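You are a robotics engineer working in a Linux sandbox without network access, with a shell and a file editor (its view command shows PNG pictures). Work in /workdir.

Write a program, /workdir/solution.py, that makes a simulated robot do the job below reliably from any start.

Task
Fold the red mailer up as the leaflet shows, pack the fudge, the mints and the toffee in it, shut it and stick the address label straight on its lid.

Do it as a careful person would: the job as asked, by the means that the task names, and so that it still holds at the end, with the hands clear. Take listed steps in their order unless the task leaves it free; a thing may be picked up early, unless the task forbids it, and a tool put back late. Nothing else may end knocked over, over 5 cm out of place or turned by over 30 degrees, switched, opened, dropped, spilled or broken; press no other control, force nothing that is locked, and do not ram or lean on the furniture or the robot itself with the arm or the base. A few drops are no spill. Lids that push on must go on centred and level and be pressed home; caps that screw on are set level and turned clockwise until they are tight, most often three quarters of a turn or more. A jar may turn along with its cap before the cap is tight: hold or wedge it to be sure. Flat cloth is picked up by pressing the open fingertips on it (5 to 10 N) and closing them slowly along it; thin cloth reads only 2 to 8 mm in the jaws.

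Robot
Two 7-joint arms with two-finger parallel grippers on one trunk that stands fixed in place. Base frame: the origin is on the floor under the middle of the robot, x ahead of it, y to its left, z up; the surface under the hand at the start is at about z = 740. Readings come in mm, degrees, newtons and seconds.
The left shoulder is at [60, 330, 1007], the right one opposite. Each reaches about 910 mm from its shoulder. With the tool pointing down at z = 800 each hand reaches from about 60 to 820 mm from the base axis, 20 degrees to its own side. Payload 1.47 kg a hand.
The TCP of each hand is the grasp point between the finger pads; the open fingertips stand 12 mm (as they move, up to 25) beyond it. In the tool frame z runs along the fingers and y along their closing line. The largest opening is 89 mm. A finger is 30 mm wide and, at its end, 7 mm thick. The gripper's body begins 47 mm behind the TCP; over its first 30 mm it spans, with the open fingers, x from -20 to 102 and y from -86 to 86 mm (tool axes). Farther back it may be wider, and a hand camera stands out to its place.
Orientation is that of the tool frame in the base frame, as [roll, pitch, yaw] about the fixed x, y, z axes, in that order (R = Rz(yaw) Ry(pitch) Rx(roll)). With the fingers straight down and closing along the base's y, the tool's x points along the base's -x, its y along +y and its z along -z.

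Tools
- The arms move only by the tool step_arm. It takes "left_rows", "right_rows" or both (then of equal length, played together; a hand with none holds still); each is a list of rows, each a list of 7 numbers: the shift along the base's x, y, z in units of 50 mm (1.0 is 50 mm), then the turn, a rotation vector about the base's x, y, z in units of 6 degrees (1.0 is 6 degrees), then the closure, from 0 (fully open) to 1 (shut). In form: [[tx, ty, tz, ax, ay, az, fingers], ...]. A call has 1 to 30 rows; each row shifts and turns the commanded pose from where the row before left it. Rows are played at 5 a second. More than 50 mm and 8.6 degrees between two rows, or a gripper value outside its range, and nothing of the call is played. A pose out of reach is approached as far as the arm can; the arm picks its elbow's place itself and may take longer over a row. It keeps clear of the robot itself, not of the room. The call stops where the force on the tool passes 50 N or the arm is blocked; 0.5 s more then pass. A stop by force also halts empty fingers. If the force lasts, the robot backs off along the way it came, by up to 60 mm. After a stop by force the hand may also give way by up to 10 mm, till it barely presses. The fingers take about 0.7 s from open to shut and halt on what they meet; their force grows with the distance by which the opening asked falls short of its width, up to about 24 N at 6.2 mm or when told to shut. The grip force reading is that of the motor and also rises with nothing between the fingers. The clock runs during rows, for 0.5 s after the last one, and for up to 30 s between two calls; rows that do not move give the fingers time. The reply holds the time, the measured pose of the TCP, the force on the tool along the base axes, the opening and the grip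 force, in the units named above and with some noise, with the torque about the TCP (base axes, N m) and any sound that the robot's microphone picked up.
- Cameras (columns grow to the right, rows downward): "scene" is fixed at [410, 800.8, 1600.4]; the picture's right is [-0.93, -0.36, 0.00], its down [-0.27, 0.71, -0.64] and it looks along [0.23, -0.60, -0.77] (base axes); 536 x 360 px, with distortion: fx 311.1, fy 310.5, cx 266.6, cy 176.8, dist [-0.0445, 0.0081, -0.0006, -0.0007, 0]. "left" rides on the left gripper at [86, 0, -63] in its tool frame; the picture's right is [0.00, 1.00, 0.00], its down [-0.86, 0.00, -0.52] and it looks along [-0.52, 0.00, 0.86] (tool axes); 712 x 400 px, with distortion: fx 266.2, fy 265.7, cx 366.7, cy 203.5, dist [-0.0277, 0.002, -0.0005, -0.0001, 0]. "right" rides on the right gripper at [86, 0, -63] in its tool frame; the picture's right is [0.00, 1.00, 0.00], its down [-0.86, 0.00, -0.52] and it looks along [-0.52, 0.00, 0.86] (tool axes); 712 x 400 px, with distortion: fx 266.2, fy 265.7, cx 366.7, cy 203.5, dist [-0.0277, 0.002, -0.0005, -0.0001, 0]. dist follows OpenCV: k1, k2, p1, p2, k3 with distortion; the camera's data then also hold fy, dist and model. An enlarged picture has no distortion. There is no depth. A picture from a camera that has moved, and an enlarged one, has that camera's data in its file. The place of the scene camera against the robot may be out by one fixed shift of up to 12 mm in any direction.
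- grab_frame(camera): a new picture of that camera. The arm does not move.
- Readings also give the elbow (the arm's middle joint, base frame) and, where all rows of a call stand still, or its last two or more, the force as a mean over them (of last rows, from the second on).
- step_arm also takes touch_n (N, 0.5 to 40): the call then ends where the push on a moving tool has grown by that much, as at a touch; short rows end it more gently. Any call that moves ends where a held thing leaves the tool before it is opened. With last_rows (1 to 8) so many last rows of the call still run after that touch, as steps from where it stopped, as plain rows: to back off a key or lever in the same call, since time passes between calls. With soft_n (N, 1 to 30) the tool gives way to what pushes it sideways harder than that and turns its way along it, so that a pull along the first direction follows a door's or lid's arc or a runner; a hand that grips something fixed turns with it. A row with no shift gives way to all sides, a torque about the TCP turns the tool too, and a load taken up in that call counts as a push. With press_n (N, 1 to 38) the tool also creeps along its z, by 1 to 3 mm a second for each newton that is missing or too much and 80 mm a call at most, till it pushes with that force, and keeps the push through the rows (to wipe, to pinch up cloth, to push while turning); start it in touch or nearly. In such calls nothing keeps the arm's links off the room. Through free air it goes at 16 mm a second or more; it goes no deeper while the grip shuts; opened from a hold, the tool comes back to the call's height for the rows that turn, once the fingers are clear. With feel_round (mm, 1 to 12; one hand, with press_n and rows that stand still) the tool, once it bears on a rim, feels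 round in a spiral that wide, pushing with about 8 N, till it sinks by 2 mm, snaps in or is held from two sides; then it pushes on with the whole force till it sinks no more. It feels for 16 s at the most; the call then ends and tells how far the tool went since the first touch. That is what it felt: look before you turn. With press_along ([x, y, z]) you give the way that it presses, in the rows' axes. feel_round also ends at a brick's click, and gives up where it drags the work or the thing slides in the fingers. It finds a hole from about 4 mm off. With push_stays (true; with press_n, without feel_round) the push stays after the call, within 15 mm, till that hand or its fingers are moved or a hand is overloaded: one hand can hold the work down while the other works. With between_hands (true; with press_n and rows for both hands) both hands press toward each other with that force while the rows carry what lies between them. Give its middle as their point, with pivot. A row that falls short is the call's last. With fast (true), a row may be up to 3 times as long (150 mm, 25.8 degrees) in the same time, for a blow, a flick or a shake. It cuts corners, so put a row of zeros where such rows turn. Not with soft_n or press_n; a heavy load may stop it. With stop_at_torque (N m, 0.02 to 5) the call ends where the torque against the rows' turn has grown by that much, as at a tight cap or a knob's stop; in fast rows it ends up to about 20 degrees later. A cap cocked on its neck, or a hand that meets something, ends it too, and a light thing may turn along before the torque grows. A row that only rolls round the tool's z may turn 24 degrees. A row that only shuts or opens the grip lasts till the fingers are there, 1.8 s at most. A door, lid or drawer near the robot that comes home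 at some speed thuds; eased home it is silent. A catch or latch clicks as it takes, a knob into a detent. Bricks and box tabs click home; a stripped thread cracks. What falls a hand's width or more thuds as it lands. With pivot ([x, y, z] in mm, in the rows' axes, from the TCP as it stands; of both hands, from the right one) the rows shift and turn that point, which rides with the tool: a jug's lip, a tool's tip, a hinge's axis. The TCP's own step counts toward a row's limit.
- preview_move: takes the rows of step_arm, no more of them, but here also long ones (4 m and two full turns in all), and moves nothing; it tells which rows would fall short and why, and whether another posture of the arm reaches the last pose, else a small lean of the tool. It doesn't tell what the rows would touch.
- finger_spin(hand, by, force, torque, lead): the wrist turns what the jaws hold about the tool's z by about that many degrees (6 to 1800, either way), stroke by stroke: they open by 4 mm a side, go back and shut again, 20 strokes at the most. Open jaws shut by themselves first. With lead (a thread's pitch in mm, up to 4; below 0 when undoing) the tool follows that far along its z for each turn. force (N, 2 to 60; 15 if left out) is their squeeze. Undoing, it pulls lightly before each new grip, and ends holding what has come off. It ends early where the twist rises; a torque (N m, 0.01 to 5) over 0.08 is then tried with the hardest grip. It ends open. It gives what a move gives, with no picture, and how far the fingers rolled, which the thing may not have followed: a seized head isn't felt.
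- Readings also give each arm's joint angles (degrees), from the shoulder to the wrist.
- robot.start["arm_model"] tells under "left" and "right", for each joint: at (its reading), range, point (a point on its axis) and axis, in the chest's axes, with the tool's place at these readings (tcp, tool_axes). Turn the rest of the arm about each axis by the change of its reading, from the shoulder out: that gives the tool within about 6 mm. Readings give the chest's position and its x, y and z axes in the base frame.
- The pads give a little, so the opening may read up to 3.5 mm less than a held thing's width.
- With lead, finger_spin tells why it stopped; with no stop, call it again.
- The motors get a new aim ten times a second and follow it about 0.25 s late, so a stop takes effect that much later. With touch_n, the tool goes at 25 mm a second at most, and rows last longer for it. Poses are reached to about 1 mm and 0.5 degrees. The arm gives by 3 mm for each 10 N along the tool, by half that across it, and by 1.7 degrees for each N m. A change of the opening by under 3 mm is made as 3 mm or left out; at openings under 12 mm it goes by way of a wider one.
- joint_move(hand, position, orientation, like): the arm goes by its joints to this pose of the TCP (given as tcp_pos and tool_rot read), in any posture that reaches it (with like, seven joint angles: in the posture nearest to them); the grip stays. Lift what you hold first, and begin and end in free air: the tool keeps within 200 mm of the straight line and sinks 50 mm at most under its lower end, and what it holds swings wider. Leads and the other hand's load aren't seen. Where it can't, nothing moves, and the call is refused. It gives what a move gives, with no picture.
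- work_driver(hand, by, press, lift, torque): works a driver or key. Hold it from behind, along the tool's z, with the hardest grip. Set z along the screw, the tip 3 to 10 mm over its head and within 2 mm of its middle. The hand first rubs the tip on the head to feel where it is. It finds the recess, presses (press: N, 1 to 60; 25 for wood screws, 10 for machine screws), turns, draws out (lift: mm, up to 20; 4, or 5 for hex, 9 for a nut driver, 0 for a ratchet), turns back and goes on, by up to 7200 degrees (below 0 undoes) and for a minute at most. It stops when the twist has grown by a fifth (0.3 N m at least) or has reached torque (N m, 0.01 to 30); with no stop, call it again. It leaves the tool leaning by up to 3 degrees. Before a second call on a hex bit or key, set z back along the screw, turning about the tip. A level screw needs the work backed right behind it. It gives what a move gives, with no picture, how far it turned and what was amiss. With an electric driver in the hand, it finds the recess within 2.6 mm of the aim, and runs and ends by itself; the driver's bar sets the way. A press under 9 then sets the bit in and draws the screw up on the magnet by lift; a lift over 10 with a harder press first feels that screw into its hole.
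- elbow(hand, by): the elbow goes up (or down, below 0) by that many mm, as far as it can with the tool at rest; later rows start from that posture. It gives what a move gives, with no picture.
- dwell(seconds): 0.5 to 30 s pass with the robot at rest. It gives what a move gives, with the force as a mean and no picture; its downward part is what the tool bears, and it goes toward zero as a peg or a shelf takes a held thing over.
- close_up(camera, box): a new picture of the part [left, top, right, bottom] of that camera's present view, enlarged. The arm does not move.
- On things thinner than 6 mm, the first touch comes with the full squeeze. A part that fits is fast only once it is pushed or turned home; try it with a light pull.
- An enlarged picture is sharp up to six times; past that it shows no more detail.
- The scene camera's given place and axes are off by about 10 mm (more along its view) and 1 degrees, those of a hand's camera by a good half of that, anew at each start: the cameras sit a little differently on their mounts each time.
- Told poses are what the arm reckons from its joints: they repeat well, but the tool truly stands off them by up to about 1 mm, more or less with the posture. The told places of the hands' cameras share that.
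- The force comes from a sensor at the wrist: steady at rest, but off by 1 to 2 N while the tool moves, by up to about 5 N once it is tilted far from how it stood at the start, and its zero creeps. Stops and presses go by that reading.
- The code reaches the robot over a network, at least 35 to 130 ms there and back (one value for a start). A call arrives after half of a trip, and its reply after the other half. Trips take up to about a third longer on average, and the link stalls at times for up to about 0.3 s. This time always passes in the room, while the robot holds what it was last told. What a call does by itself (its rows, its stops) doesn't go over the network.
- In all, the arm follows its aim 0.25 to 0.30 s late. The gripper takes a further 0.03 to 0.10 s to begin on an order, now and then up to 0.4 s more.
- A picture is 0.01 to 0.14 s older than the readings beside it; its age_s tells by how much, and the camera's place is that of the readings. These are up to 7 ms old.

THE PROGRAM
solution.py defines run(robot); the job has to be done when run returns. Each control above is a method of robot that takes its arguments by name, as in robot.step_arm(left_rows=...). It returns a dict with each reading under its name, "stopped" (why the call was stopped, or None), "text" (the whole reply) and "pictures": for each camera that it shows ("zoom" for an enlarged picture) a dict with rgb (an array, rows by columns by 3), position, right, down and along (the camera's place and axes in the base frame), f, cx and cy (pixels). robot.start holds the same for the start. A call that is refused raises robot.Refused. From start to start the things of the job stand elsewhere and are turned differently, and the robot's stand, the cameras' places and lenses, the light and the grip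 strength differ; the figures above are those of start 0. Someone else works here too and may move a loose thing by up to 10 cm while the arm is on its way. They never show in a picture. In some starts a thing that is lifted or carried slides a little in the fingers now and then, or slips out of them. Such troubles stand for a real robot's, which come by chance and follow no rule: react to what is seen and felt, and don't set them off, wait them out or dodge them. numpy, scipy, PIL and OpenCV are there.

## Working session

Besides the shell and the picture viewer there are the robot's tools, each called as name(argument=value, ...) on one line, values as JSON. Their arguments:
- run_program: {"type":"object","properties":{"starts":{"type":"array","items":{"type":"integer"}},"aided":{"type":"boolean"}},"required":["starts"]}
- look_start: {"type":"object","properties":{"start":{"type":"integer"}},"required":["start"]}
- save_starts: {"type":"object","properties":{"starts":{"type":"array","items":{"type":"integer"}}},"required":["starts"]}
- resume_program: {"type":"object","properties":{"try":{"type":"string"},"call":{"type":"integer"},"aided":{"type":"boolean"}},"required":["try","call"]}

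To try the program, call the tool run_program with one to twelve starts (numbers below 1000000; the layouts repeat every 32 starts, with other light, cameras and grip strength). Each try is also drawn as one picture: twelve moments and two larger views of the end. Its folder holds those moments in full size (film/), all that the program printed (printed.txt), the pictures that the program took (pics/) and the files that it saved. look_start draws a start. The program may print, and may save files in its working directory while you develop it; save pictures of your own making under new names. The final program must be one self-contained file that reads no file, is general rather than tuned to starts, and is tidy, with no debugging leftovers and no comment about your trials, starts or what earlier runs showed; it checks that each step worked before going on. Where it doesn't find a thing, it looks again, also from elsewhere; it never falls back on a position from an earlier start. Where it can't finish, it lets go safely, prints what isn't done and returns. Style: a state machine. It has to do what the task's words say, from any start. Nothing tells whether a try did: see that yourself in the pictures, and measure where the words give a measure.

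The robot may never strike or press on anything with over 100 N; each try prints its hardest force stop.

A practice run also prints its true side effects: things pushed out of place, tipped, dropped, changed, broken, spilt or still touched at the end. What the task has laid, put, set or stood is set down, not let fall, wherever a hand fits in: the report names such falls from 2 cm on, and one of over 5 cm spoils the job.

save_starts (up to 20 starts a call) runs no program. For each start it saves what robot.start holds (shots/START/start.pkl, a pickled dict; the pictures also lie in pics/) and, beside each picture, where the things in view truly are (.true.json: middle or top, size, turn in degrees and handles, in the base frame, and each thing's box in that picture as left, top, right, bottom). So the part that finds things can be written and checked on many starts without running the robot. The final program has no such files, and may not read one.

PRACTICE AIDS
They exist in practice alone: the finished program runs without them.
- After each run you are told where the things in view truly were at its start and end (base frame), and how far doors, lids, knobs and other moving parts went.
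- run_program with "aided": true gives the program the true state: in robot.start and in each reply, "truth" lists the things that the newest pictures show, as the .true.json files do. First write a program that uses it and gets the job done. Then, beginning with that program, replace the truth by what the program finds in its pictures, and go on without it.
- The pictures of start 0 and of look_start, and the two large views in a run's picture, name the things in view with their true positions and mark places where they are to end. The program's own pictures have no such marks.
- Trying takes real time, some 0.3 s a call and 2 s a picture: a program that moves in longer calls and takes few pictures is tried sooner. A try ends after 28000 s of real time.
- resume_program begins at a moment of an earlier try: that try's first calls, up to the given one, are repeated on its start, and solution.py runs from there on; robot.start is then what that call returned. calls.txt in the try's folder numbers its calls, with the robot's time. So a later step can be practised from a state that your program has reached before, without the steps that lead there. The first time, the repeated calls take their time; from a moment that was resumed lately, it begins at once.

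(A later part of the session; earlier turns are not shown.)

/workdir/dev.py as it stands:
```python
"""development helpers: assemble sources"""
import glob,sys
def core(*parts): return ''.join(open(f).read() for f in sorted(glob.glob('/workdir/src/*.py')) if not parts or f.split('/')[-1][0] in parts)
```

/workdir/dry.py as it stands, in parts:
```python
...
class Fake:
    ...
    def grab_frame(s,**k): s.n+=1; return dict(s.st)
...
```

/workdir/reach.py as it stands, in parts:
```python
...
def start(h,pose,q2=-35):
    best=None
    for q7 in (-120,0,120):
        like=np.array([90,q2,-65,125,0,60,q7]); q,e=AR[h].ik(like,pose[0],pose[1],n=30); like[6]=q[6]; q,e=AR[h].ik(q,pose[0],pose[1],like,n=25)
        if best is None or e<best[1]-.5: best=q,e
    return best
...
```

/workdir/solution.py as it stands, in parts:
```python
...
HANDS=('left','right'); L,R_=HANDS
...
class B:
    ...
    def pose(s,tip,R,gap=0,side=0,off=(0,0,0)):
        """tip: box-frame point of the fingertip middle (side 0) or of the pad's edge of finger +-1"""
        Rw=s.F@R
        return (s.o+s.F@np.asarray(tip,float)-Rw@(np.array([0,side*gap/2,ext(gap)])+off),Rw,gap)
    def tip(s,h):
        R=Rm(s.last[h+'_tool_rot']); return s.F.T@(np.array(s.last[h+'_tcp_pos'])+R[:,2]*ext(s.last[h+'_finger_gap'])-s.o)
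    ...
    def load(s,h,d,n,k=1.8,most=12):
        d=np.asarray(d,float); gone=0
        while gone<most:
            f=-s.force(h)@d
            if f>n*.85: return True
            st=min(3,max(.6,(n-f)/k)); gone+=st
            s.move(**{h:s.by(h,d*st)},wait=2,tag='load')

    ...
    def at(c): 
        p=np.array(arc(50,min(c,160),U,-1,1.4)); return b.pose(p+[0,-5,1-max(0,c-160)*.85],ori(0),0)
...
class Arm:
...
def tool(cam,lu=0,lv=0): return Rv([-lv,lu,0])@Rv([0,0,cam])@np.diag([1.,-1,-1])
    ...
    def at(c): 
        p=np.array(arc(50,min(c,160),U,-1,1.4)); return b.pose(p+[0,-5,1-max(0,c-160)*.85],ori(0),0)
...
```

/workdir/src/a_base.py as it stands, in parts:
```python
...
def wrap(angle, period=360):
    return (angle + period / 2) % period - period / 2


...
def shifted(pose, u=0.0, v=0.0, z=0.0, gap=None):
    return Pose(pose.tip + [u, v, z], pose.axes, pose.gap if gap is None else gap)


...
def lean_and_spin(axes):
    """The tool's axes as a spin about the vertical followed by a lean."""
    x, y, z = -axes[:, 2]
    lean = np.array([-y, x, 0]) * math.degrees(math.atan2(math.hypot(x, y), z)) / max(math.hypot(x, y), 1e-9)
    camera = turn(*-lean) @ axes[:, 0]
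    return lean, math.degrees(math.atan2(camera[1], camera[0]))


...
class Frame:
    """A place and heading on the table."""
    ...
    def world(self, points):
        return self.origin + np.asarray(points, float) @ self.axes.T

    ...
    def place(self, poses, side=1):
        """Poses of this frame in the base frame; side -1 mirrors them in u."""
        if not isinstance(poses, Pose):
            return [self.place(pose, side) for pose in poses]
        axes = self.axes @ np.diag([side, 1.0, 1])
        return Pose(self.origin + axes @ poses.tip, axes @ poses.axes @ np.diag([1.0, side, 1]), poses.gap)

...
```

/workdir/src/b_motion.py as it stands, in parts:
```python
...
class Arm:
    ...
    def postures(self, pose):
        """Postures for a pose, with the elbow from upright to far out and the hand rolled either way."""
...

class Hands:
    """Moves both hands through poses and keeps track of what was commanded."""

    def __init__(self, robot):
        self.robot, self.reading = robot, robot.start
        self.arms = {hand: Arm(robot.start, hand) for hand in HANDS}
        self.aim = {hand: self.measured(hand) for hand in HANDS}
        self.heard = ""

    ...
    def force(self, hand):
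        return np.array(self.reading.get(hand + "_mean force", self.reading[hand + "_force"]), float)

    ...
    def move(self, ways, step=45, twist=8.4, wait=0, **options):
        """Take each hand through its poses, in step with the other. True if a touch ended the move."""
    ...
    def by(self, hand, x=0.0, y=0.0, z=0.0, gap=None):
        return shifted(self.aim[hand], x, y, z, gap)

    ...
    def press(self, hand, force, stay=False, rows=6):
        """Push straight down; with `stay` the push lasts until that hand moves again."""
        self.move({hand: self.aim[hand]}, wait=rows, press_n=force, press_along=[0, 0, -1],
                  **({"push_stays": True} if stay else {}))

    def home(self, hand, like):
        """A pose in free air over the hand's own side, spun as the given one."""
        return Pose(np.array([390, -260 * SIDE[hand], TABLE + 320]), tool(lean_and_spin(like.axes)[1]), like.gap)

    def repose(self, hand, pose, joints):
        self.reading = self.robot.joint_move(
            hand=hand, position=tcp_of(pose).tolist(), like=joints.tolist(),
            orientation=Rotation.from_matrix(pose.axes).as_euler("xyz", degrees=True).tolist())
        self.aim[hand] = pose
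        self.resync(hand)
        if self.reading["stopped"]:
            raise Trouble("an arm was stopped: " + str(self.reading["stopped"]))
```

View /workdir/pics/top0.png

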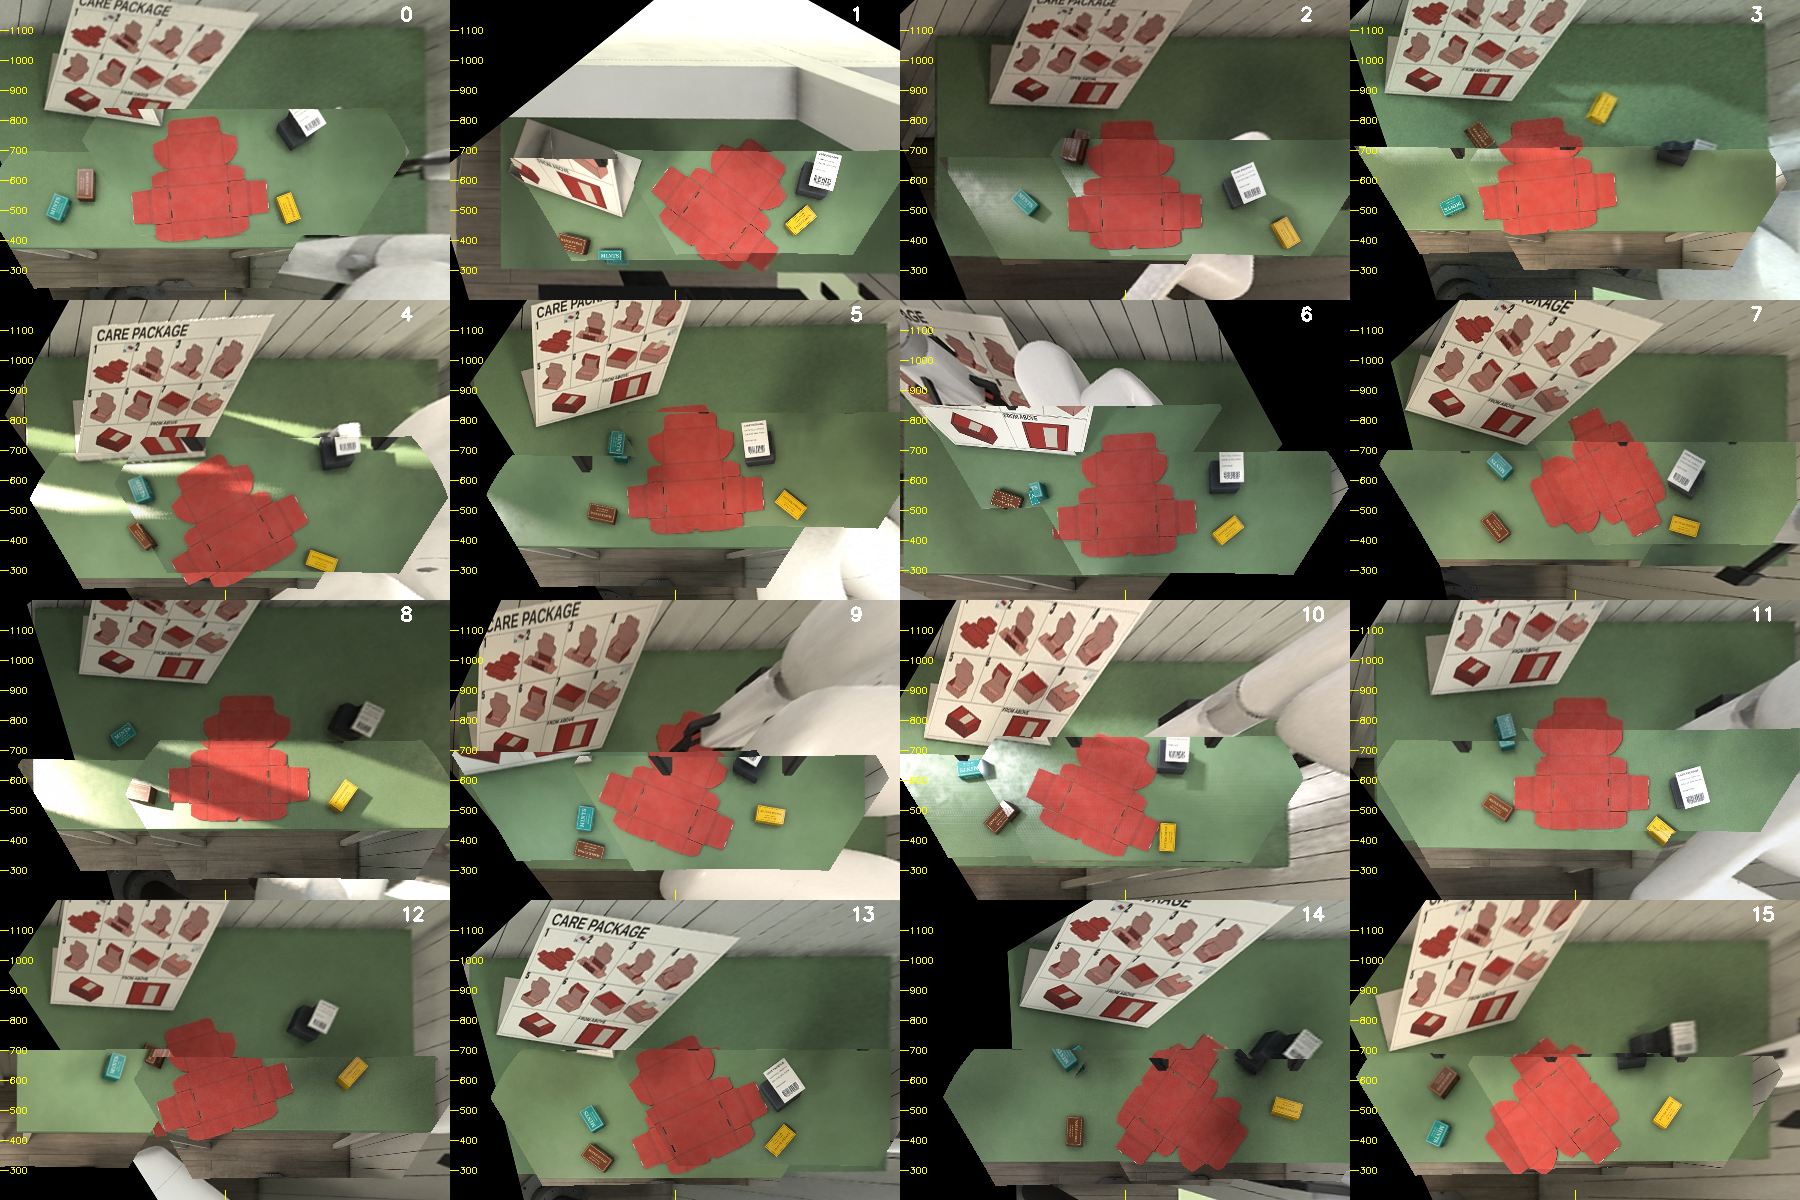

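View /workdir/pics/top1.png

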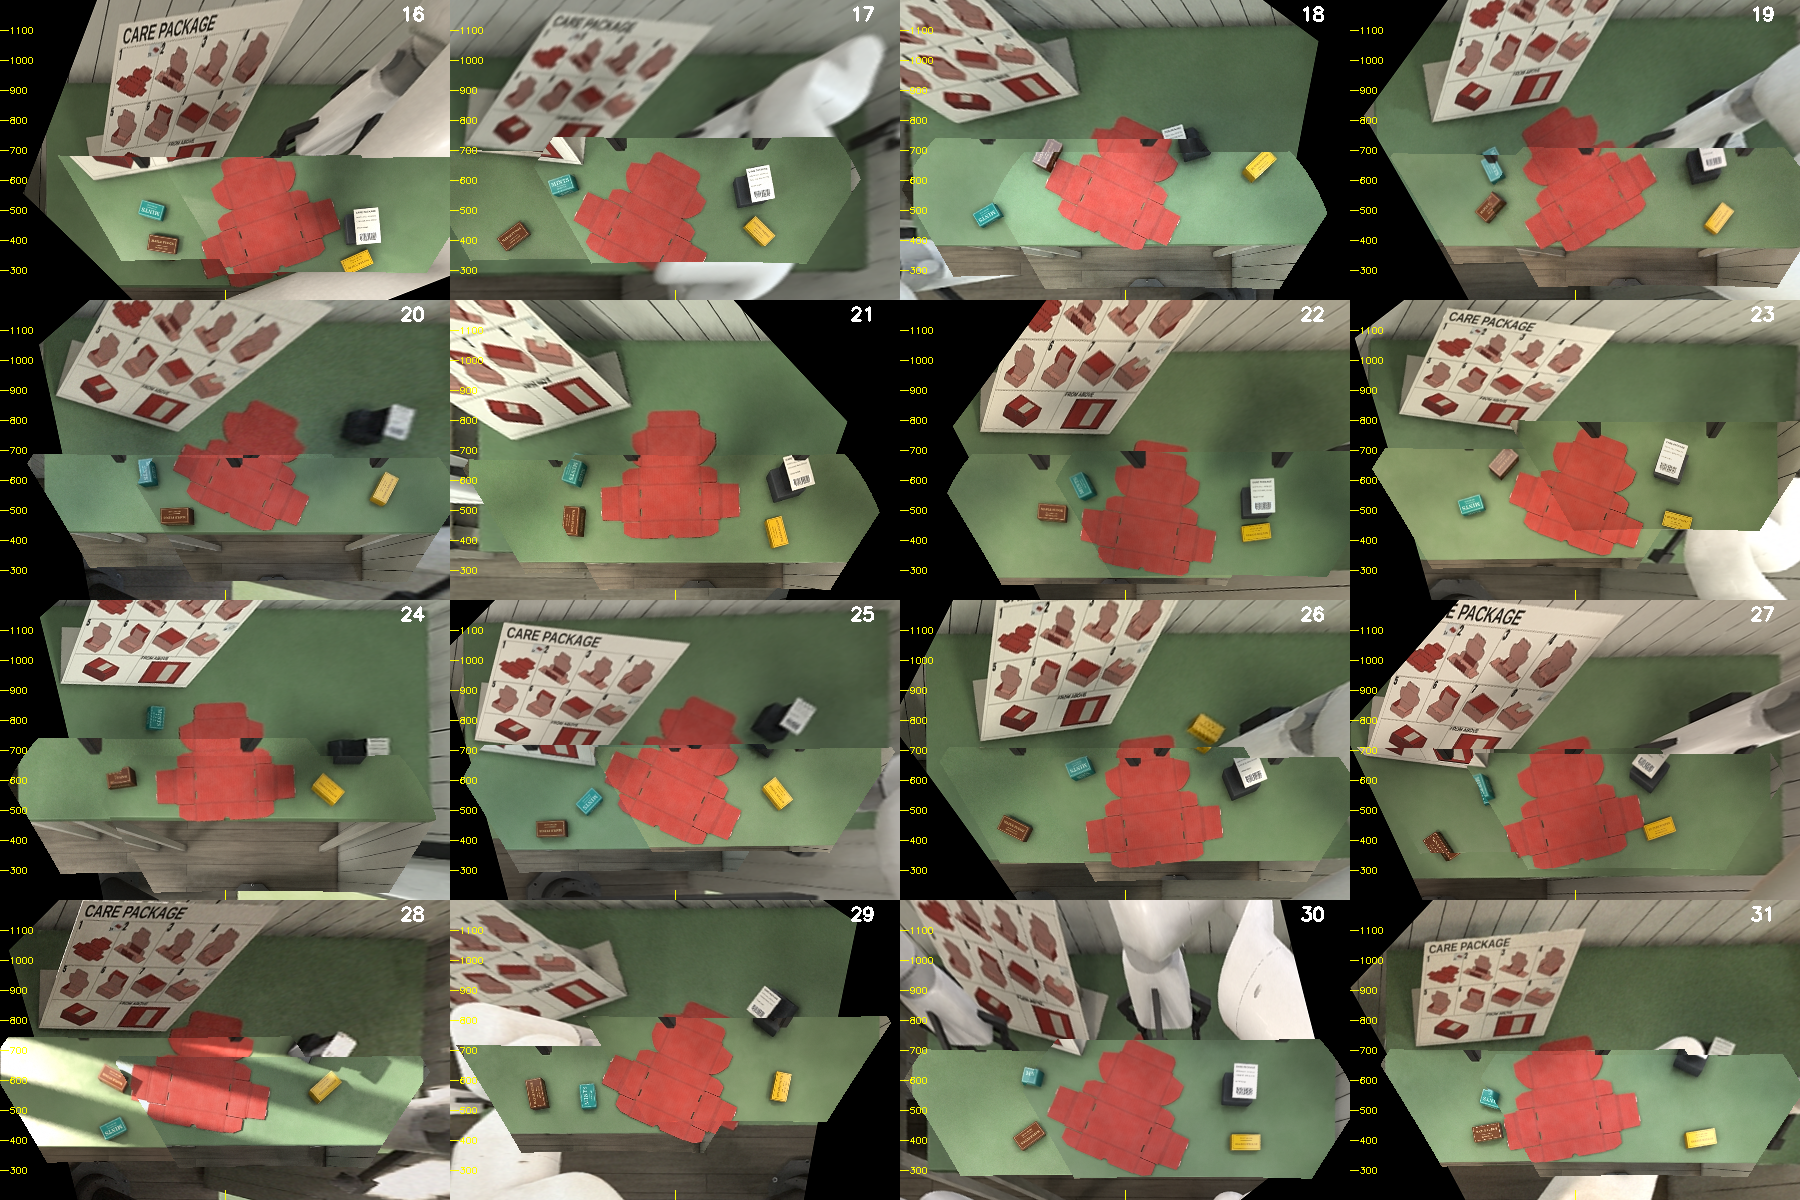

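```bash
cd /workdir && python3 - <<'E'
s=open('src/b_motion.py').read()
i=s.index('    def home(self, hand, like):')
s=s[:i]+'''    def bring(self, plans, high):
        """Lift each hand to this height and take it to the first of its poses, in a posture fit for them all."""
        ways = {}
        for hand, poses in plans.items():
            arm, way = self.arms[hand], over(self.aim[hand], poses[0], high)
            margin = arm.margins(self.joints(hand), [self.aim[hand]] + way + poses)[0]
            if margin < 10:
                home = home_pose(hand, poses[0])._replace(gap=self.aim[hand].gap)
                joints = arm.postures(home)
                margins = arm.margins(joints, [home] + over(home, poses[0], high) + poses)
                if margins.max() > margin + 2:
                    self.move({hand: [way[0], home_pose(hand, self.aim[hand])]})
                    self.repose(hand, home, joints[margins.argmax()])
                    way = over(home, poses[0], high)
            ways[hand] = way
        self.move(ways)

'''+s[s.index('    def repose('):]
s=s.replace('''class Hands:''','''def home_pose(hand, like):
    """A pose in free air on the hand's own side, spun as the given one."""
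    return Pose(np.array([390, -260 * SIDE[hand], TABLE + 320]), tool(lean_and_spin(like.axes)[1]), like.gap)


def over(start, end, high):
    """The way up to this height above the table, across and down again."""
    return [shifted(pose, z=max(0, TABLE + high - pose.tip[2])) for pose in (start, end)] + [end]


class Hands:''')
open('src/b_motion.py','w').write(s)
E
cat > body.py <<'E'
def run(robot):
    import pickle,time
    H=Hands(robot); T={}
    def look(*cams):
        for c in cams:
            r=robot.grab_frame(camera=c)
            for t in r.get('truth',[]): T[t['name']]=t
        if 'first' not in T: T['first']=1; print({k:(type(v).__name__ if k=='rgb' else v) for k,v in r['pictures'][c].items()})
    views=[at(230,380,340,tool(-90,0,-10),OPEN),at(230,450,320,tool(180),OPEN),at(200,520,300,tool(90),OPEN)]
    H.bring({h:ROOM.place(views,SIDE[h]) for h in HANDS},250)
    for v in views:
        H.move({h:ROOM.place(v,SIDE[h]) for h in HANDS},wait=1); look(*HANDS)
    print(H.reading['clock'],H.joints(LEFT),H.joints(RIGHT))
    look('scene')
    t=T['red mailer']; box=Frame(*t['centre'][:2],t['yaw']); c=box.world([0,40,0])
    h=LEFT if c[1]>0 else RIGHT
    H.move({OTHER[h]:ROOM.place(at(380,420,300,tool(90),OPEN),SIDE[OTHER[h]])})
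    d=wrap(-90-box.yaw); cam=180-d/2
    P=lambda k,z:Pose(c+[-50*k,0,z],tool(cam+d*k),OPEN)
    way=[P(k,3) for k in (0,.25,.5,.75,1)]
    H.bring({h:[P(0,60)]+way},100); H.move({h:P(0,7)}); H.press(h,15)
    z=H.aim[h].tip[2]-TABLE; print('z',z,H.force(h))
    H.move({h:[P(k,z) for k in (.25,.5,.75,1)]},step=10,twist=4,wait=2,press_n=15,press_along=[0,0,-1])
    print(H.reading['text'][-600:])
    H.move({h:H.by(h,z=60)})
    H.bring({k:ROOM.place(views[2:],SIDE[k]) for k in HANDS},200); H.move({h:H.aim[h]},wait=1); look(*HANDS)
    t=T['red mailer']; e=Frame(*t['centre'][:2],t['yaw'])
    print('RESULT',d,e.world([0,40,0])-c,e.yaw,H.reading['clock'])
E
python3 - <<'E'
import sys; sys.path.insert(0,'/workdir')
import dev
open('/workdir/solution.py','w').write(dev.core('a','b')+open('/workdir/body.py').read())
E
python3 -c "
import pickle,json
d=pickle.load(open('shots/0/start.pkl','rb')); print(d['arm_model']['left']['range']); print([k for k in d]); print({k:v for k,v in d['pictures']['left'].items() if k!='rgb'})
for s in (0,1,4):
  for t in json.load(open(f'shots/{s}/pics/000_scene.true.json'))['things']:
    if not t['name'].startswith('red'): print(s,t)
"
```

```text
[[-175.0, 175.0], [-116.0, 118.0], [-175.0, 175.0], [-3.0, 181.0], [-175.0, 175.0], [-95.0, 178.0], [-175.0, 175.0]]
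['stopped', 'text', 'clock', 'left_tcp_pos', 'left_tool_rot', 'left_force', 'left_moment', 'left_finger_gap', 'left_gripper_force', 'left_joint angles', 'left_elbow', 'right_tcp_pos', 'right_tool_rot', 'right_force', 'right_moment', 'right_finger_gap', 'right_gripper_force', 'right_joint angles', 'right_elbow', 'chest position', 'chest axes', 'pictures', 'arm_model']
{'position': array([ 294.2,  264.3, 1138.8]), 'right': array([-0.0021,  1.    , -0.0012]), 'down': array([0.8561, 0.0024, 0.5167]), 'along': array([ 5.167e-01,  1.000e-04, -8.561e-01]), 'f': 266.2, 'cx': 366.7, 'cy': 203.5, 'fy': 265.7, 'dist': array([-0.0277,  0.002 , -0.0005, -0.0001,  0.    ]), 'model': 'radial', 'age_s': 0.027}
0 {'name': 'fudge', 'centre': [573.0, 452.0, 749.0], 'size': [90.0, 50.0, 19.0], 'yaw': 178.0, 'tilt': 0, 'foot_top_z': [740.0, 759.0], 'box': [246, 242, 281, 270]}
0 {'name': 'mints', 'centre': [502.0, 538.0, 749.0], 'size': [75.0, 48.0, 18.0], 'yaw': -22.0, 'tilt': 0, 'foot_top_z': [740.0, 758.0], 'box': [261, 276, 292, 308]}
0 {'name': 'toffee', 'centre': [504.0, -200.0, 749.0], 'size': [90.0, 48.0, 19.0], 'yaw': -159.0, 'tilt': 0, 'foot_top_z': [740.0, 759.0], 'box': [324, 117, 348, 129]}
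0 {'name': 'address label', 'centre': [749.0, -229.0, 810.0], 'size': [64.0, 92.0, 0.0], 'yaw': -56.0, 'tilt': 0, 'foot_top_z': [809.0, 811.0], 'box': [270, 88, 295, 100]}
1 {'name': 'fudge', 'centre': [385.0, 335.0, 749.0], 'size': [90.0, 50.0, 19.0], 'yaw': -103.0, 'tilt': 0, 'foot_top_z': [740.0, 759.0], 'box': [372, 190, 408, 219]}
1 {'name': 'mints', 'centre': [342.0, 212.0, 749.0], 'size': [75.0, 48.0, 18.0], 'yaw': -90.0, 'tilt': 0, 'foot_top_z': [740.0, 758.0], 'box': [348, 168, 376, 189]}
1 {'name': 'toffee', 'centre': [461.0, -408.0, 749.0], 'size': [90.0, 48.0, 19.0], 'yaw': 131.0, 'tilt': 0, 'foot_top_z': [740.0, 759.0], 'box': [180, 113, 207, 125]}
1 {'name': 'address label', 'centre': [575.0, -445.0, 810.0], 'size': [64.0, 92.0, 0.0], 'yaw': -104.0, 'tilt': 0, 'foot_top_z': [809.0, 811.0], 'box': [144, 107, 177, 125]}
4 {'name': 'fudge', 'centre': [419.0, 270.0, 749.0], 'size': [90.0, 50.0, 19.0], 'yaw': -141.0, 'tilt': 0, 'foot_top_z': [740.0, 759.0], 'box': [244, 282, 282, 307]}
4 {'name': 'mints', 'centre': [574.0, 265.0, 749.0], 'size': [75.0, 48.0, 18.0], 'yaw': -159.0, 'tilt': 0, 'foot_top_z': [740.0, 758.0], 'box': [197, 250, 231, 274]}
4 {'name': 'toffee', 'centre': [344.0, -304.0, 749.0], 'size': [90.0, 48.0, 19.0], 'yaw': -110.0, 'tilt': 0, 'foot_top_z': [740.0, 759.0], 'box': [366, 160, 396, 184]}
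4 {'name': 'address label', 'centre': [680.0, -353.0, 810.0], 'size': [64.0, 92.0, 0.0], 'yaw': -82.0, 'tilt': 0, 'foot_top_z': [809.0, 811.0], 'box': [285, 107, 303, 120]}
```

run_program(starts=[4,8,10,28,2,14,1,13,29,3,16,7], aided=true)

```text
start 4: the program ran to its end; ended at 35 s after 23 calls; force stops 0; side effects: none; picture: runs/051_start4/film.png
truly, at the start (base frame, mm): red mailer middle [411.0, -45.0, 741.0], turned -61.0 degrees; fudge middle [419.0, 270.0, 749.0], turned -141.0 degrees; red mailer inside top [414.0, -43.0, 743.0], turned -61.0 degrees; mints middle [574.0, 265.0, 749.0], turned -159.0 degrees; toffee middle [344.0, -304.0, 749.0], turned -110.0 degrees; address label middle [680.0, -353.0, 810.0], turned -82.0 degrees; red mailer left outer wall middle [347.0, 72.0, 741.0], turned to -0.0 degrees (shut 90.0, open 0.0); red mailer left wall top middle [332.0, 100.0, 741.0], turned to 0.0 degrees (shut 90.0, open 0.0); red mailer left back ear middle [427.0, 107.0, 741.0], turned to 0.0 degrees (shut 90.0, open 0.0); red mailer right front ear middle [395.0, -197.0, 741.0], turned to -0.0 degrees (shut 90.0, open 0.0); red mailer left inner wall middle [317.0, 128.0, 741.0], turned to 0.0 degrees (shut 90.0, open 0.0); red mailer right outer wall middle [474.0, -161.0, 741.0], turned to -0.0 degrees (shut 90.0, open 0.0); red mailer right wall top middle [489.0, -190.0, 741.0], turned to 0.0 degrees (shut 90.0, open 0.0); red mailer right inner wall middle [505.0, -218.0, 741.0], turned to 0.0 degrees (shut 90.0, open 0.0); red mailer left front ear middle [274.0, 25.0, 741.0], turned to -0.0 degrees (shut 90.0, open 0.0); red mailer front wall middle [334.0, -87.0, 741.0], turned to 0.0 degrees (shut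 90.0, open 0.0)
truly, at the end (base frame, mm): red mailer middle [378.0, -41.0, 741.0], turned -69.0 degrees; fudge middle [419.0, 270.0, 749.0], turned -141.0 degrees; red mailer inside top [382.0, -39.0, 743.0], turned -69.0 degrees; mints middle [574.0, 265.0, 749.0], turned -159.0 degrees; toffee middle [344.0, -304.0, 749.0], turned -110.0 degrees; address label middle [680.0, -353.0, 810.0], turned -82.0 degrees; red mailer left lid wing middle [502.0, 128.0, 742.0], turned to 0.2 degrees (shut 90.0, open 0.0); red mailer right back ear middle [504.0, -127.0, 742.0], turned to 0.0 degrees (shut 90.0, open 0.0); red mailer right inner wall middle [449.0, -224.0, 742.0], turned to -0.0 degrees (shut 90.0, open 0.0); red mailer right wall top middle [437.0, -195.0, 742.0], turned to -0.0 degrees (shut 90.0, open 0.0); red mailer right outer wall middle [426.0, -164.0, 742.0], turned to 0.0 degrees (shut 90.0, open 0.0); red mailer right lid wing middle [583.0, -84.0, 742.0], turned to 0.2 degrees (shut 90.0, open 0.0); red mailer left back ear middle [414.0, 108.0, 742.0], turned to 0.4 degrees (shut 90.0, open 0.0); mailer leaflet middle [768.0, 280.0, 873.0], turned -86.0 degrees; red mailer right front ear middle [342.0, -189.0, 742.0], turned to 0.0 degrees (shut 90.0, open 0.0); red mailer tuck flap middle [619.0, 51.0, 742.0], turned to 0.0 degrees (shut 90.0, open 0.0)
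truly, parts that move: red mailer left outer wall turns from 90 (shut) to 0 (open) degrees: -0 at the start, -0 to 0.5 on the way, 0.4 at the end; red mailer left wall top turns from 90 (shut) to 0 (open) degrees: 0 at the start, 0 to 0 on the way, -0 at the end; red mailer left back ear turns from 90 (shut) to 0 (open) degrees: 0 at the start, 0 to 0.4 on the way, 0.4 at the end; red mailer right front ear turns from 90 (shut) to 0 (open) degrees: -0 at the start, -0 to -0 on the way, 0 at the end; red mailer left inner wall turns from 90 (shut) to 0 (open) degrees: 0 at the start, 0 to 0 on the way, 0 at the end; red mailer right outer wall turns from 90 (shut) to 0 (open) degrees: -0 at the start, -0 to -0 on the way, 0 at the end; red mailer right wall top turns from 90 (shut) to 0 (open) degrees: 0 at the start, 0 to 0 on the way, -0 at the end; red mailer right inner wall turns from 90 (shut) to 0 (open) degrees: 0 at the start, 0 to 0 on the way, -0 at the end
{'position': array([ 282.6, -231.6, 1138. ]), 'right': array([-2.0e-04,  1.0e+00,  2.2e-03]), 'down': array([ 0.7526, -0.0013,  0.6585]), 'along': array([ 0.6585,  0.0017, -0.7526]), 'f': 266.2, 'cx': 366.7, 'cy': 203.5, 'fy': 265.7, 'dist': array([-0.0277,  0.002 , -0.0005, -0.0001,  0.    ]), 'model': 'radial', 'age_s': 0.031, 'rgb': 'ndarray'}
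9.3 [[ 16.2  -0.2  -0.3 103.3  -0.2  77.1  16.1]] [[ 4.650e+01 -3.000e-01 -3.060e+01  1.034e+02 -1.000e-01  7.700e+01
   1.610e+01]]
z -1.2595980335115655 [-2.2  -3.63 12.95]
eft_joint angles: [6.6, -23.1, -11.8, 125.2, -4.8, 77.5, -3.2]
left_elbow: [-6.0, 347.9, 1297.0]
right_tcp_pos: [400.7, -24.8, 750.2]
right_tool_rot: [179.6, 0.2, 165.4]
right_force: [5.1, -1.2, 13.7]
right_mean force: [5.25, -0.93, 13.22]
right_moment: [-0.12, 0.03, 0.08]
right_finger_gap: 91.6
right_gripper_force: 2.8
right_joint angles: [151.6, -59.0, -106.4, 125.7, -71.7, 59.9, -77.4]
right_elbow: [312.0, -408.9, 1144.9]
right joints allow a turn about the tool's z of: [270.0, -100.0]
chest position: [-0.2, 0.0, 1007.1]
chest axes: [[1.0, 0.0, 0.0001], [0.0, 1.0, 0.0], [-0.0001, 0.0, 1.0]]
RESULT -29.0 [-30.64157123  -1.05766683   0.        ] -69.0 35.1

start 8: the program ran to its end; ended at 37 s after 23 calls; force stops 0; side effects: none; picture: runs/051_start8/film.png
truly, at the start (base frame, mm): red mailer middle [574.0, -49.0, 741.0], turned -90.0 degrees; fudge middle [543.0, 264.0, 749.0], turned -101.0 degrees; red mailer inside top [578.0, -49.0, 743.0], turned -90.0 degrees; mints middle [727.0, 363.0, 749.0], turned -54.0 degrees; toffee middle [529.0, -382.0, 749.0], turned -35.0 degrees; address label middle [757.0, -364.0, 810.0], turned -117.0 degrees; red mailer left front ear middle [486.0, 76.0, 741.0], turned to -0.0 degrees (shut 90.0, open 0.0); red mailer left inner wall middle [572.0, 147.0, 741.0], turned to 0.0 degrees (shut 90.0, open 0.0); red mailer left wall top middle [573.0, 115.0, 741.0], turned to 0.0 degrees (shut 90.0, open 0.0); red mailer left outer wall middle [573.0, 83.0, 741.0], turned to -0.0 degrees (shut 90.0, open 0.0); red mailer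 front wall middle [486.0, -50.0, 741.0], turned to 0.0 degrees (shut 90.0, open 0.0); red mailer right front ear middle [488.0, -176.0, 741.0], turned to -0.0 degrees (shut 90.0, open 0.0); red mailer left back ear middle [659.0, 77.0, 741.0], turned to 0.0 degrees (shut 90.0, open 0.0); red mailer right wall top middle [575.0, -214.0, 741.0], turned to 0.0 degrees (shut 90.0, open 0.0); red mailer right inner wall middle [575.0, -246.0, 741.0], turned to 0.0 degrees (shut 90.0, open 0.0); red mailer right outer wall middle [574.0, -182.0, 741.0], turned to -0.0 degrees (shut 90.0, open 0.0)
truly, at the end (base frame, mm): red mailer middle [531.0, -47.0, 741.0], turned -90.0 degrees; fudge middle [543.0, 264.0, 749.0], turned -101.0 degrees; red mailer inside top [535.0, -47.0, 743.0], turned -90.0 degrees; mints middle [727.0, 363.0, 749.0], turned -54.0 degrees; toffee middle [529.0, -382.0, 749.0], turned -35.0 degrees; address label middle [757.0, -364.0, 810.0], turned -117.0 degrees; red mailer right wall top middle [530.0, -212.0, 742.0], turned to -0.0 degrees (shut 90.0, open 0.0); red mailer right outer wall middle [530.0, -180.0, 742.0], turned to 0.3 degrees (shut 90.0, open 0.0); red mailer left inner wall middle [532.0, 150.0, 742.0], turned to -0.0 degrees (shut 90.0, open 0.0); red mailer right inner wall middle [530.0, -244.0, 742.0], turned to -0.0 degrees (shut 90.0, open 0.0); red mailer left wall top middle [532.0, 118.0, 742.0], turned to -0.0 degrees (shut 90.0, open 0.0); red mailer right front ear middle [443.0, -172.0, 742.0], turned to 0.3 degrees (shut 90.0, open 0.0); red mailer right back ear middle [617.0, -174.0, 742.0], turned to 0.4 degrees (shut 90.0, open 0.0); red mailer left outer wall middle [532.0, 85.0, 742.0], turned to 0.0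 degrees (shut 90.0, open 0.0); red mailer left front ear middle [445.0, 80.0, 742.0], turned to 0.0 degrees (shut 90.0, open 0.0); red mailer left back ear middle [619.0, 78.0, 742.0], turned to 0.3 degrees (shut 90.0, open 0.0)
truly, parts that move: red mailer left front ear turns from 90 (shut) to 0 (open) degrees: -0 at the start, -0 to -0 on the way, 0 at the end; red mailer left inner wall turns from 90 (shut) to 0 (open) degrees: 0 at the start, 0 to 0 on the way, -0 at the end; red mailer left wall top turns from 90 (shut) to 0 (open) degrees: 0 at the start, 0 to 0 on the way, -0 at the end; red mailer left outer wall turns from 90 (shut) to 0 (open) degrees: -0 at the start, -0 to -0 on the way, 0 at the end; red mailer front wall turns from 90 (shut) to 0 (open) degrees: 0 at the start, 0 to 0.2 on the way, 0.2 at the end; red mailer right front ear turns from 90 (shut) to 0 (open) degrees: -0 at the start, -0 to 0.3 on the way, 0.3 at the end; red mailer left back ear turns from 90 (shut) to 0 (open) degrees: 0 at the start, 0 to 0.3 on the way, 0.3 at the end; red mailer right wall top turns from 90 (shut) to 0 (open) degrees: 0 at the start, 0 to 0 on the way, -0 at the end
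{'position': array([ 282.2, -231.7, 1138.4]), 'right': array([4.0e-04, 1.0e+00, 2.5e-03]), 'down': array([ 0.7538, -0.0019,  0.6571]), 'along': array([ 0.6571,  0.0016, -0.7538]), 'f': 266.2, 'cx': 366.7, 'cy': 203.5, 'fy': 265.7, 'dist': array([-0.0277,  0.002 , -0.0005, -0.0001,  0.    ]), 'model': 'radial', 'age_s': 0.042, 'rgb': 'ndarray'}
9.3 [[ 1.420e+01 -4.000e-01  1.700e+00  1.035e+02 -1.000e-01  7.700e+01
   1.590e+01]] [[ 47.2  -0.5 -31.3 103.6  -0.2  76.8  16.1]]
z -1.002070675114851 [-4.16 -2.78 12.48]
eft_joint angles: [4.7, -23.1, -10.2, 125.3, -4.2, 77.5, -3.9]
left_elbow: [-6.1, 345.1, 1297.0]
right_tcp_pos: [568.5, -50.3, 751.6]
right_tool_rot: [179.8, 0.4, 179.8]
right_force: [3.1, -2.2, 15.2]
right_mean force: [4.49, -1.42, 14.07]
right_moment: [-0.14, -0.01, 0.02]
right_finger_gap: 91.6
right_gripper_force: 2.7
right_joint angles: [156.1, -72.1, -106.9, 96.3, -73.5, 71.7, -112.6]
right_elbow: [340.2, -398.9, 1081.8]
right joints allow a turn about the tool's z of: [300.0, -60.0]
chest position: [-0.5, 0.0, 1007.1]
chest axes: [[1.0, 0.0, 0.0002], [0.0, 1.0, 0.0], [-0.0002, 0.0, 1.0]]
RESULT 0.0 [-43.   2.   0.] -90.0 36.8

start 10: the program ran to its end; ended at 41 s after 25 calls; force stops 0; side effects: none; picture: runs/051_start10/film.png
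truly, at the start (base frame, mm): red mailer middle [502.0, 115.0, 741.0], turned -114.0 degrees; fudge middle [477.0, 410.0, 749.0], turned -41.0 degrees; red mailer inside top [506.0, 114.0, 743.0], turned -114.0 degrees; mints middle [634.0, 503.0, 749.0], turned 98.0 degrees; toffee middle [409.0, -132.0, 749.0], turned -3.0 degrees; address label middle [660.0, -145.0, 810.0], turned -93.0 degrees; red mailer left front ear middle [475.0, 266.0, 742.0], turned to -0.0 degrees (shut 90.0, open 0.0); red mailer left wall top middle [570.0, 266.0, 742.0], turned to -0.0 degrees (shut 90.0, open 0.0); red mailer left outer wall middle [556.0, 236.0, 742.0], turned to -0.0 degrees (shut 90.0, open 0.0); red mailer left inner wall middle [583.0, 295.0, 742.0], turned to -0.0 degrees (shut 90.0, open 0.0); red mailer front wall middle [422.0, 151.0, 741.0], turned to 0.0 degrees (shut 90.0, open 0.0); red mailer right wall top middle [434.0, -35.0, 741.0], turned to 0.0 degrees (shut 90.0, open 0.0); red mailer right outer wall middle [448.0, -6.0, 741.0], turned to 0.0 degrees (shut 90.0, open 0.0); red mailer right inner wall middle [421.0, -64.0, 741.0], turned to 0.0 degrees (shut 90.0, open 0.0); red mailer left back ear middle [633.0, 195.0, 741.0], turned to 0.0 degrees (shut 90.0, open 0.0); red mailer right back ear middle [529.0, -35.0, 741.0], turned to 0.0 degrees (shut 90.0, open 0.0)
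truly, at the end (base frame, mm): red mailer middle [468.0, 112.0, 741.0], turned -107.0 degrees; fudge middle [477.0, 410.0, 749.0], turned -41.0 degrees; red mailer inside top [472.0, 111.0, 743.0], turned -107.0 degrees; mints middle [634.0, 503.0, 749.0], turned 98.0 degrees; toffee middle [407.0, -137.0, 749.0], turned -7.0 degrees; address label middle [660.0, -145.0, 810.0], turned -93.0 degrees; red mailer left outer wall middle [508.0, 239.0, 742.0], turned to 0.2 degrees (shut 90.0, open 0.0); red mailer left back ear middle [588.0, 207.0, 742.0], turned to 0.5 degrees (shut 90.0, open 0.0); red mailer left wall top middle [517.0, 269.0, 742.0], turned to -0.0 degrees (shut 90.0, open 0.0); red mailer left inner wall middle [527.0, 300.0, 742.0], turned to -0.0 degrees (shut 90.0, open 0.0); label stand middle [669.0, -145.0, 775.0], turned -93.0 degrees; red mailer left front ear middle [423.0, 258.0, 742.0], turned to 0.0 degrees (shut 90.0, open 0.0); red mailer back wall middle [552.0, 86.0, 742.0], turned to 0.0 degrees (shut 90.0, open 0.0); red mailer front wall middle [384.0, 138.0, 742.0], turned to 0.2 degrees (shut 90.0, open 0.0); red mailer left lid wing middle [670.0, 168.0, 742.0], turned to 0.2 degrees (shut 90.0, open 0.0); red mailer right inner wall middle [409.0, -76.0, 743.0], turned to 0.4 degrees (shut 90.0, open 0.0)
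truly, parts that move: red mailer left front ear turns from 90 (shut) to 0 (open) degrees: -0 at the start, -0 to -0 on the way, 0 at the end; red mailer left wall top turns from 90 (shut) to 0 (open) degrees: -0 at the start, -0 to -0 on the way, -0 at the end; red mailer left outer wall turns from 90 (shut) to 0 (open) degrees: -0 at the start, -0 to 0.2 on the way, 0.2 at the end; red mailer left inner wall turns from 90 (shut) to 0 (open) degrees: -0 at the start, -0 to -0 on the way, -0 at the end; red mailer front wall turns from 90 (shut) to 0 (open) degrees: 0 at the start, 0 to 0.2 on the way, 0.2 at the end; red mailer right wall top turns from 90 (shut) to 0 (open) degrees: 0 at the start, 0 to 0.5 on the way, 0.5 at the end; red mailer right outer wall turns from 90 (shut) to 0 (open) degrees: 0 at the start, 0 to 0.5 on the way, 0.5 at the end; red mailer right inner wall turns from 90 (shut) to 0 (open) degrees: 0 at the start, 0 to 0.4 on the way, 0.4 at the end
{'position': array([ 281.5, -231.5, 1137.5]), 'right': array([-7.0e-04,  1.0e+00, -1.4e-03]), 'down': array([0.7539, 0.0014, 0.657 ]), 'along': array([ 6.570e-01, -6.000e-04, -7.539e-01]), 'f': 266.2, 'cx': 366.7, 'cy': 203.5, 'fy': 265.7, 'dist': array([-0.0277,  0.002 , -0.0005, -0.0001,  0.    ]), 'model': 'radial', 'age_s': 0.093, 'rgb': 'ndarray'}
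17.5 [[ 88.7  -0.9 -72.5 103.3  -0.7  77.1  16.5]] [[ 2.000e+00 -2.000e-01  1.370e+01  1.033e+02  1.000e-01  7.710e+01
   1.580e+01]]
z -1.184133400901942 [-3.71  2.88 12.72]
3.1
left_joint angles: [141.2, -66.9, -104.1, 118.2, -75.3, 67.1, -94.2]
left_elbow: [306.0, 462.0, 1110.1]
right_tcp_pos: [419.2, -380.1, 1050.7]
right_tool_rot: [180.0, 0.2, -0.1]
right_force: [0.1, 0.0, 0.4]
right_mean force: [0.06, 0.02, 0.44]
right_moment: [-0.01, 0.0, -0.01]
right_finger_gap: 88.7
right_gripper_force: 0.1
right_joint angles: [-6.9, -22.5, -0.8, 125.2, -0.4, 77.5, -7.5]
right_elbow: [-3.0, -322.8, 1297.8]
left joints allow a turn about the tool's z of: [80.0, -290.0]
chest position: [0.1, -0.0, 1007.0]
chest axes: [[1.0, 0.0, 0.0001], [0.0, 1.0, 0.0], [-0.0001, 0.0, 1.0]]
RESULT 24.0 [-32.28962807   1.57459753   0.        ] -107.0 41.4

start 28: the program ran to its end; ended at 36 s after 23 calls; force stops 0; side effects: none; picture: runs/051_start28/film.png
truly, at the start (base frame, mm): red mailer middle [552.0, 88.0, 741.0], turned -99.0 degrees; fudge middle [599.0, 371.0, 749.0], turned 62.0 degrees; red mailer inside top [556.0, 88.0, 743.0], turned -99.0 degrees; mints middle [439.0, 373.0, 749.0], turned 116.0 degrees; toffee middle [562.0, -316.0, 749.0], turned 132.0 degrees; address label middle [699.0, -251.0, 810.0], turned -123.0 degrees; red mailer right inner wall middle [520.0, -106.0, 741.0], turned to 0.0 degrees (shut 90.0, open 0.0); red mailer right wall top middle [525.0, -74.0, 741.0], turned to 0.0 degrees (shut 90.0, open 0.0); red mailer right front ear middle [446.0, -22.0, 741.0], turned to -0.0 degrees (shut 90.0, open 0.0); red mailer right outer wall middle [531.0, -42.0, 741.0], turned to -0.0 degrees (shut 90.0, open 0.0);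 red mailer left front ear middle [488.0, 227.0, 741.0], turned to -0.0 degrees (shut 90.0, open 0.0); red mailer left outer wall middle [574.0, 219.0, 741.0], turned to -0.0 degrees (shut 90.0, open 0.0); red mailer left wall top middle [579.0, 251.0, 741.0], turned to 0.0 degrees (shut 90.0, open 0.0); red mailer left inner wall middle [585.0, 282.0, 741.0], turned to 0.0 degrees (shut 90.0, open 0.0); red mailer right back ear middle [617.0, -50.0, 741.0], turned to 0.0 degrees (shut 90.0, open 0.0); red mailer front wall middle [466.0, 103.0, 741.0], turned to 0.0 degrees (shut 90.0, open 0.0)
truly, at the end (base frame, mm): red mailer middle [510.0, 86.0, 741.0], turned -95.0 degrees; fudge middle [599.0, 371.0, 749.0], turned 62.0 degrees; red mailer inside top [514.0, 86.0, 743.0], turned -95.0 degrees; mints middle [439.0, 373.0, 749.0], turned 116.0 degrees; toffee middle [562.0, -316.0, 749.0], turned 132.0 degrees; address label middle [699.0, -251.0, 810.0], turned -123.0 degrees; red mailer left outer wall middle [522.0, 218.0, 742.0], turned to 0.2 degrees (shut 90.0, open 0.0); red mailer left wall top middle [525.0, 250.0, 742.0], turned to -0.0 degrees (shut 90.0, open 0.0); red mailer left inner wall middle [528.0, 282.0, 742.0], turned to -0.0 degrees (shut 90.0, open 0.0); red mailer left front ear middle [435.0, 219.0, 742.0], turned to 0.0 degrees (shut 90.0, open 0.0); red mailer left back ear middle [608.0, 204.0, 742.0], turned to 0.0 degrees (shut 90.0, open 0.0); red mailer right inner wall middle [493.0, -110.0, 742.0], turned to 0.0 degrees (shut 90.0, open 0.0); red mailer right wall top middle [496.0, -78.0, 742.0], turned to -0.0 degrees (shut 90.0, open 0.0); red mailer front wall middle [423.0, 94.0, 742.0], turned to 0.2 degrees (shut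 90.0, open 0.0); red mailer back wall middle [598.0, 78.0, 742.0], turned to 0.0 degrees (shut 90.0, open 0.0); red mailer right outer wall middle [499.0, -46.0, 742.0], turned to 0.0 degrees (shut 90.0, open 0.0)
truly, parts that move: red mailer right inner wall turns from 90 (shut) to 0 (open) degrees: 0 at the start, 0 to 0 on the way, 0 at the end; red mailer right wall top turns from 90 (shut) to 0 (open) degrees: 0 at the start, 0 to 0 on the way, -0 at the end; red mailer right front ear turns from 90 (shut) to 0 (open) degrees: -0 at the start, -0 to -0 on the way, 0 at the end; red mailer right outer wall turns from 90 (shut) to 0 (open) degrees: -0 at the start, -0 to -0 on the way, 0 at the end; red mailer left front ear turns from 90 (shut) to 0 (open) degrees: -0 at the start, -0 to -0 on the way, 0 at the end; red mailer left outer wall turns from 90 (shut) to 0 (open) degrees: -0 at the start, -0 to 0.2 on the way, 0.2 at the end; red mailer left wall top turns from 90 (shut) to 0 (open) degrees: 0 at the start, 0 to 0 on the way, -0 at the end; red mailer left inner wall turns from 90 (shut) to 0 (open) degrees: 0 at the start, 0 to 0 on the way, -0 at the end
{'position': array([ 281.8, -231.1, 1138. ]), 'right': array([-1.2e-03,  1.0e+00,  1.0e-04]), 'down': array([0.7537, 0.0009, 0.6571]), 'along': array([ 0.6571,  0.0009, -0.7537]), 'f': 266.2, 'cx': 366.7, 'cy': 203.5, 'fy': 265.7, 'dist': array([-0.0277,  0.002 , -0.0005, -0.0001,  0.    ]), 'model': 'radial', 'age_s': 0.115, 'rgb': 'ndarray'}
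9.7 [[ 39.5  -0.3 -23.7 103.3  -0.2  77.1  15.8]] [[ 44.2  -0.5 -28.2 103.7  -0.3  76.7  16.1]]
z -0.9035401051853569 [-3.44  2.7  12.47]
7
left_joint angles: [148.4, -70.4, -105.7, 105.6, -74.5, 70.0, -107.0]
left_elbow: [326.0, 434.0, 1092.3]
right_tcp_pos: [420.5, -379.3, 1051.4]
right_tool_rot: [-180.0, -0.1, 0.0]
right_force: [0.3, 0.0, -0.1]
right_mean force: [0.19, -0.2, -0.04]
right_moment: [0.0, 0.04, 0.0]
right_finger_gap: 88.8
right_gripper_force: 0.0
right_joint angles: [38.0, -29.2, -36.1, 124.6, -17.0, 80.1, 8.4]
right_elbow: [-4.1, -419.9, 1283.3]
left joints allow a turn about the tool's z of: [70.0, -300.0]
chest position: [-0.1, 0.0, 1007.1]
chest axes: [[1.0, 0.0, 0.0002], [0.0, 1.0, 0.0], [-0.0002, 0.0, 1.0]]
RESULT 9.0 [-41.6597457    0.77114889   0.        ] -95.0 35.7

start 2: the program ran to its end; ended at 35 s after 23 calls; force stops 0; side effects: none; picture: runs/051_start2/film.png
truly, at the start (base frame, mm): red mailer middle [487.0, -31.0, 741.0], turned -88.0 degrees; fudge middle [689.0, 143.0, 749.0], turned 165.0 degrees; red mailer inside top [491.0, -31.0, 743.0], turned -88.0 degrees; mints middle [512.0, 328.0, 749.0], turned -133.0 degrees; toffee middle [421.0, -529.0, 749.0], turned -149.0 degrees; address label middle [547.0, -385.0, 810.0], turned -67.0 degrees; red mailer left outer wall middle [483.0, 102.0, 741.0], turned to -0.0 degrees (shut 90.0, open 0.0); red mailer left wall top middle [482.0, 134.0, 741.0], turned to 0.0 degrees (shut 90.0, open 0.0); red mailer left front ear middle [396.0, 92.0, 741.0], turned to -0.0 degrees (shut 90.0, open 0.0); red mailer left inner wall middle [481.0, 166.0, 741.0], turned to 0.0 degrees (shut 90.0, open 0.0); red mailer left back ear middle [570.0, 98.0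, 741.0], turned to 0.0 degrees (shut 90.0, open 0.0); red mailer right inner wall middle [493.0, -227.0, 741.0], turned to 0.0 degrees (shut 90.0, open 0.0); label stand middle [555.0, -381.0, 775.0], turned -67.0 degrees; red mailer right wall top middle [492.0, -196.0, 741.0], turned to 0.0 degrees (shut 90.0, open 0.0); red mailer front wall middle [399.0, -34.0, 741.0], turned to 0.0 degrees (shut 90.0, open 0.0); red mailer right outer wall middle [491.0, -163.0, 741.0], turned to -0.0 degrees (shut 90.0, open 0.0)
truly, at the end (base frame, mm): red mailer middle [445.0, -30.0, 742.0], turned -89.0 degrees; fudge middle [689.0, 143.0, 749.0], turned 165.0 degrees; red mailer inside top [449.0, -30.0, 743.0], turned -89.0 degrees; mints middle [512.0, 328.0, 749.0], turned -133.0 degrees; toffee middle [421.0, -529.0, 749.0], turned -149.0 degrees; address label middle [547.0, -385.0, 810.0], turned -67.0 degrees; red mailer right back ear middle [534.0, -155.0, 742.0], turned to 0.3 degrees (shut 90.0, open 0.0); red mailer right wall top middle [448.0, -195.0, 742.0], turned to -0.0 degrees (shut 90.0, open 0.0); red mailer left inner wall middle [442.0, 166.0, 742.0], turned to -0.0 degrees (shut 90.0, open 0.0); red mailer right inner wall middle [448.0, -227.0, 742.0], turned to -0.0 degrees (shut 90.0, open 0.0); red mailer right outer wall middle [447.0, -163.0, 742.0], turned to 0.1 degrees (shut 90.0, open 0.0); red mailer left wall top middle [442.0, 135.0, 742.0], turned to -0.0 degrees (shut 90.0, open 0.0); red mailer left back ear middle [530.0, 97.0, 742.0], turned to 0.0 degrees (shut 90.0, open 0.0); red mailer left outer wall middle [443.0, 102.0, 742.0], turned to 0.1 degrees (shut 90.0, open 0.0); red mailer right lid wing middle [623.0, -141.0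, 742.0], turned to 0.0 degrees (shut 90.0, open 0.0); label stand middle [555.0, -381.0, 775.0], turned -67.0 degrees
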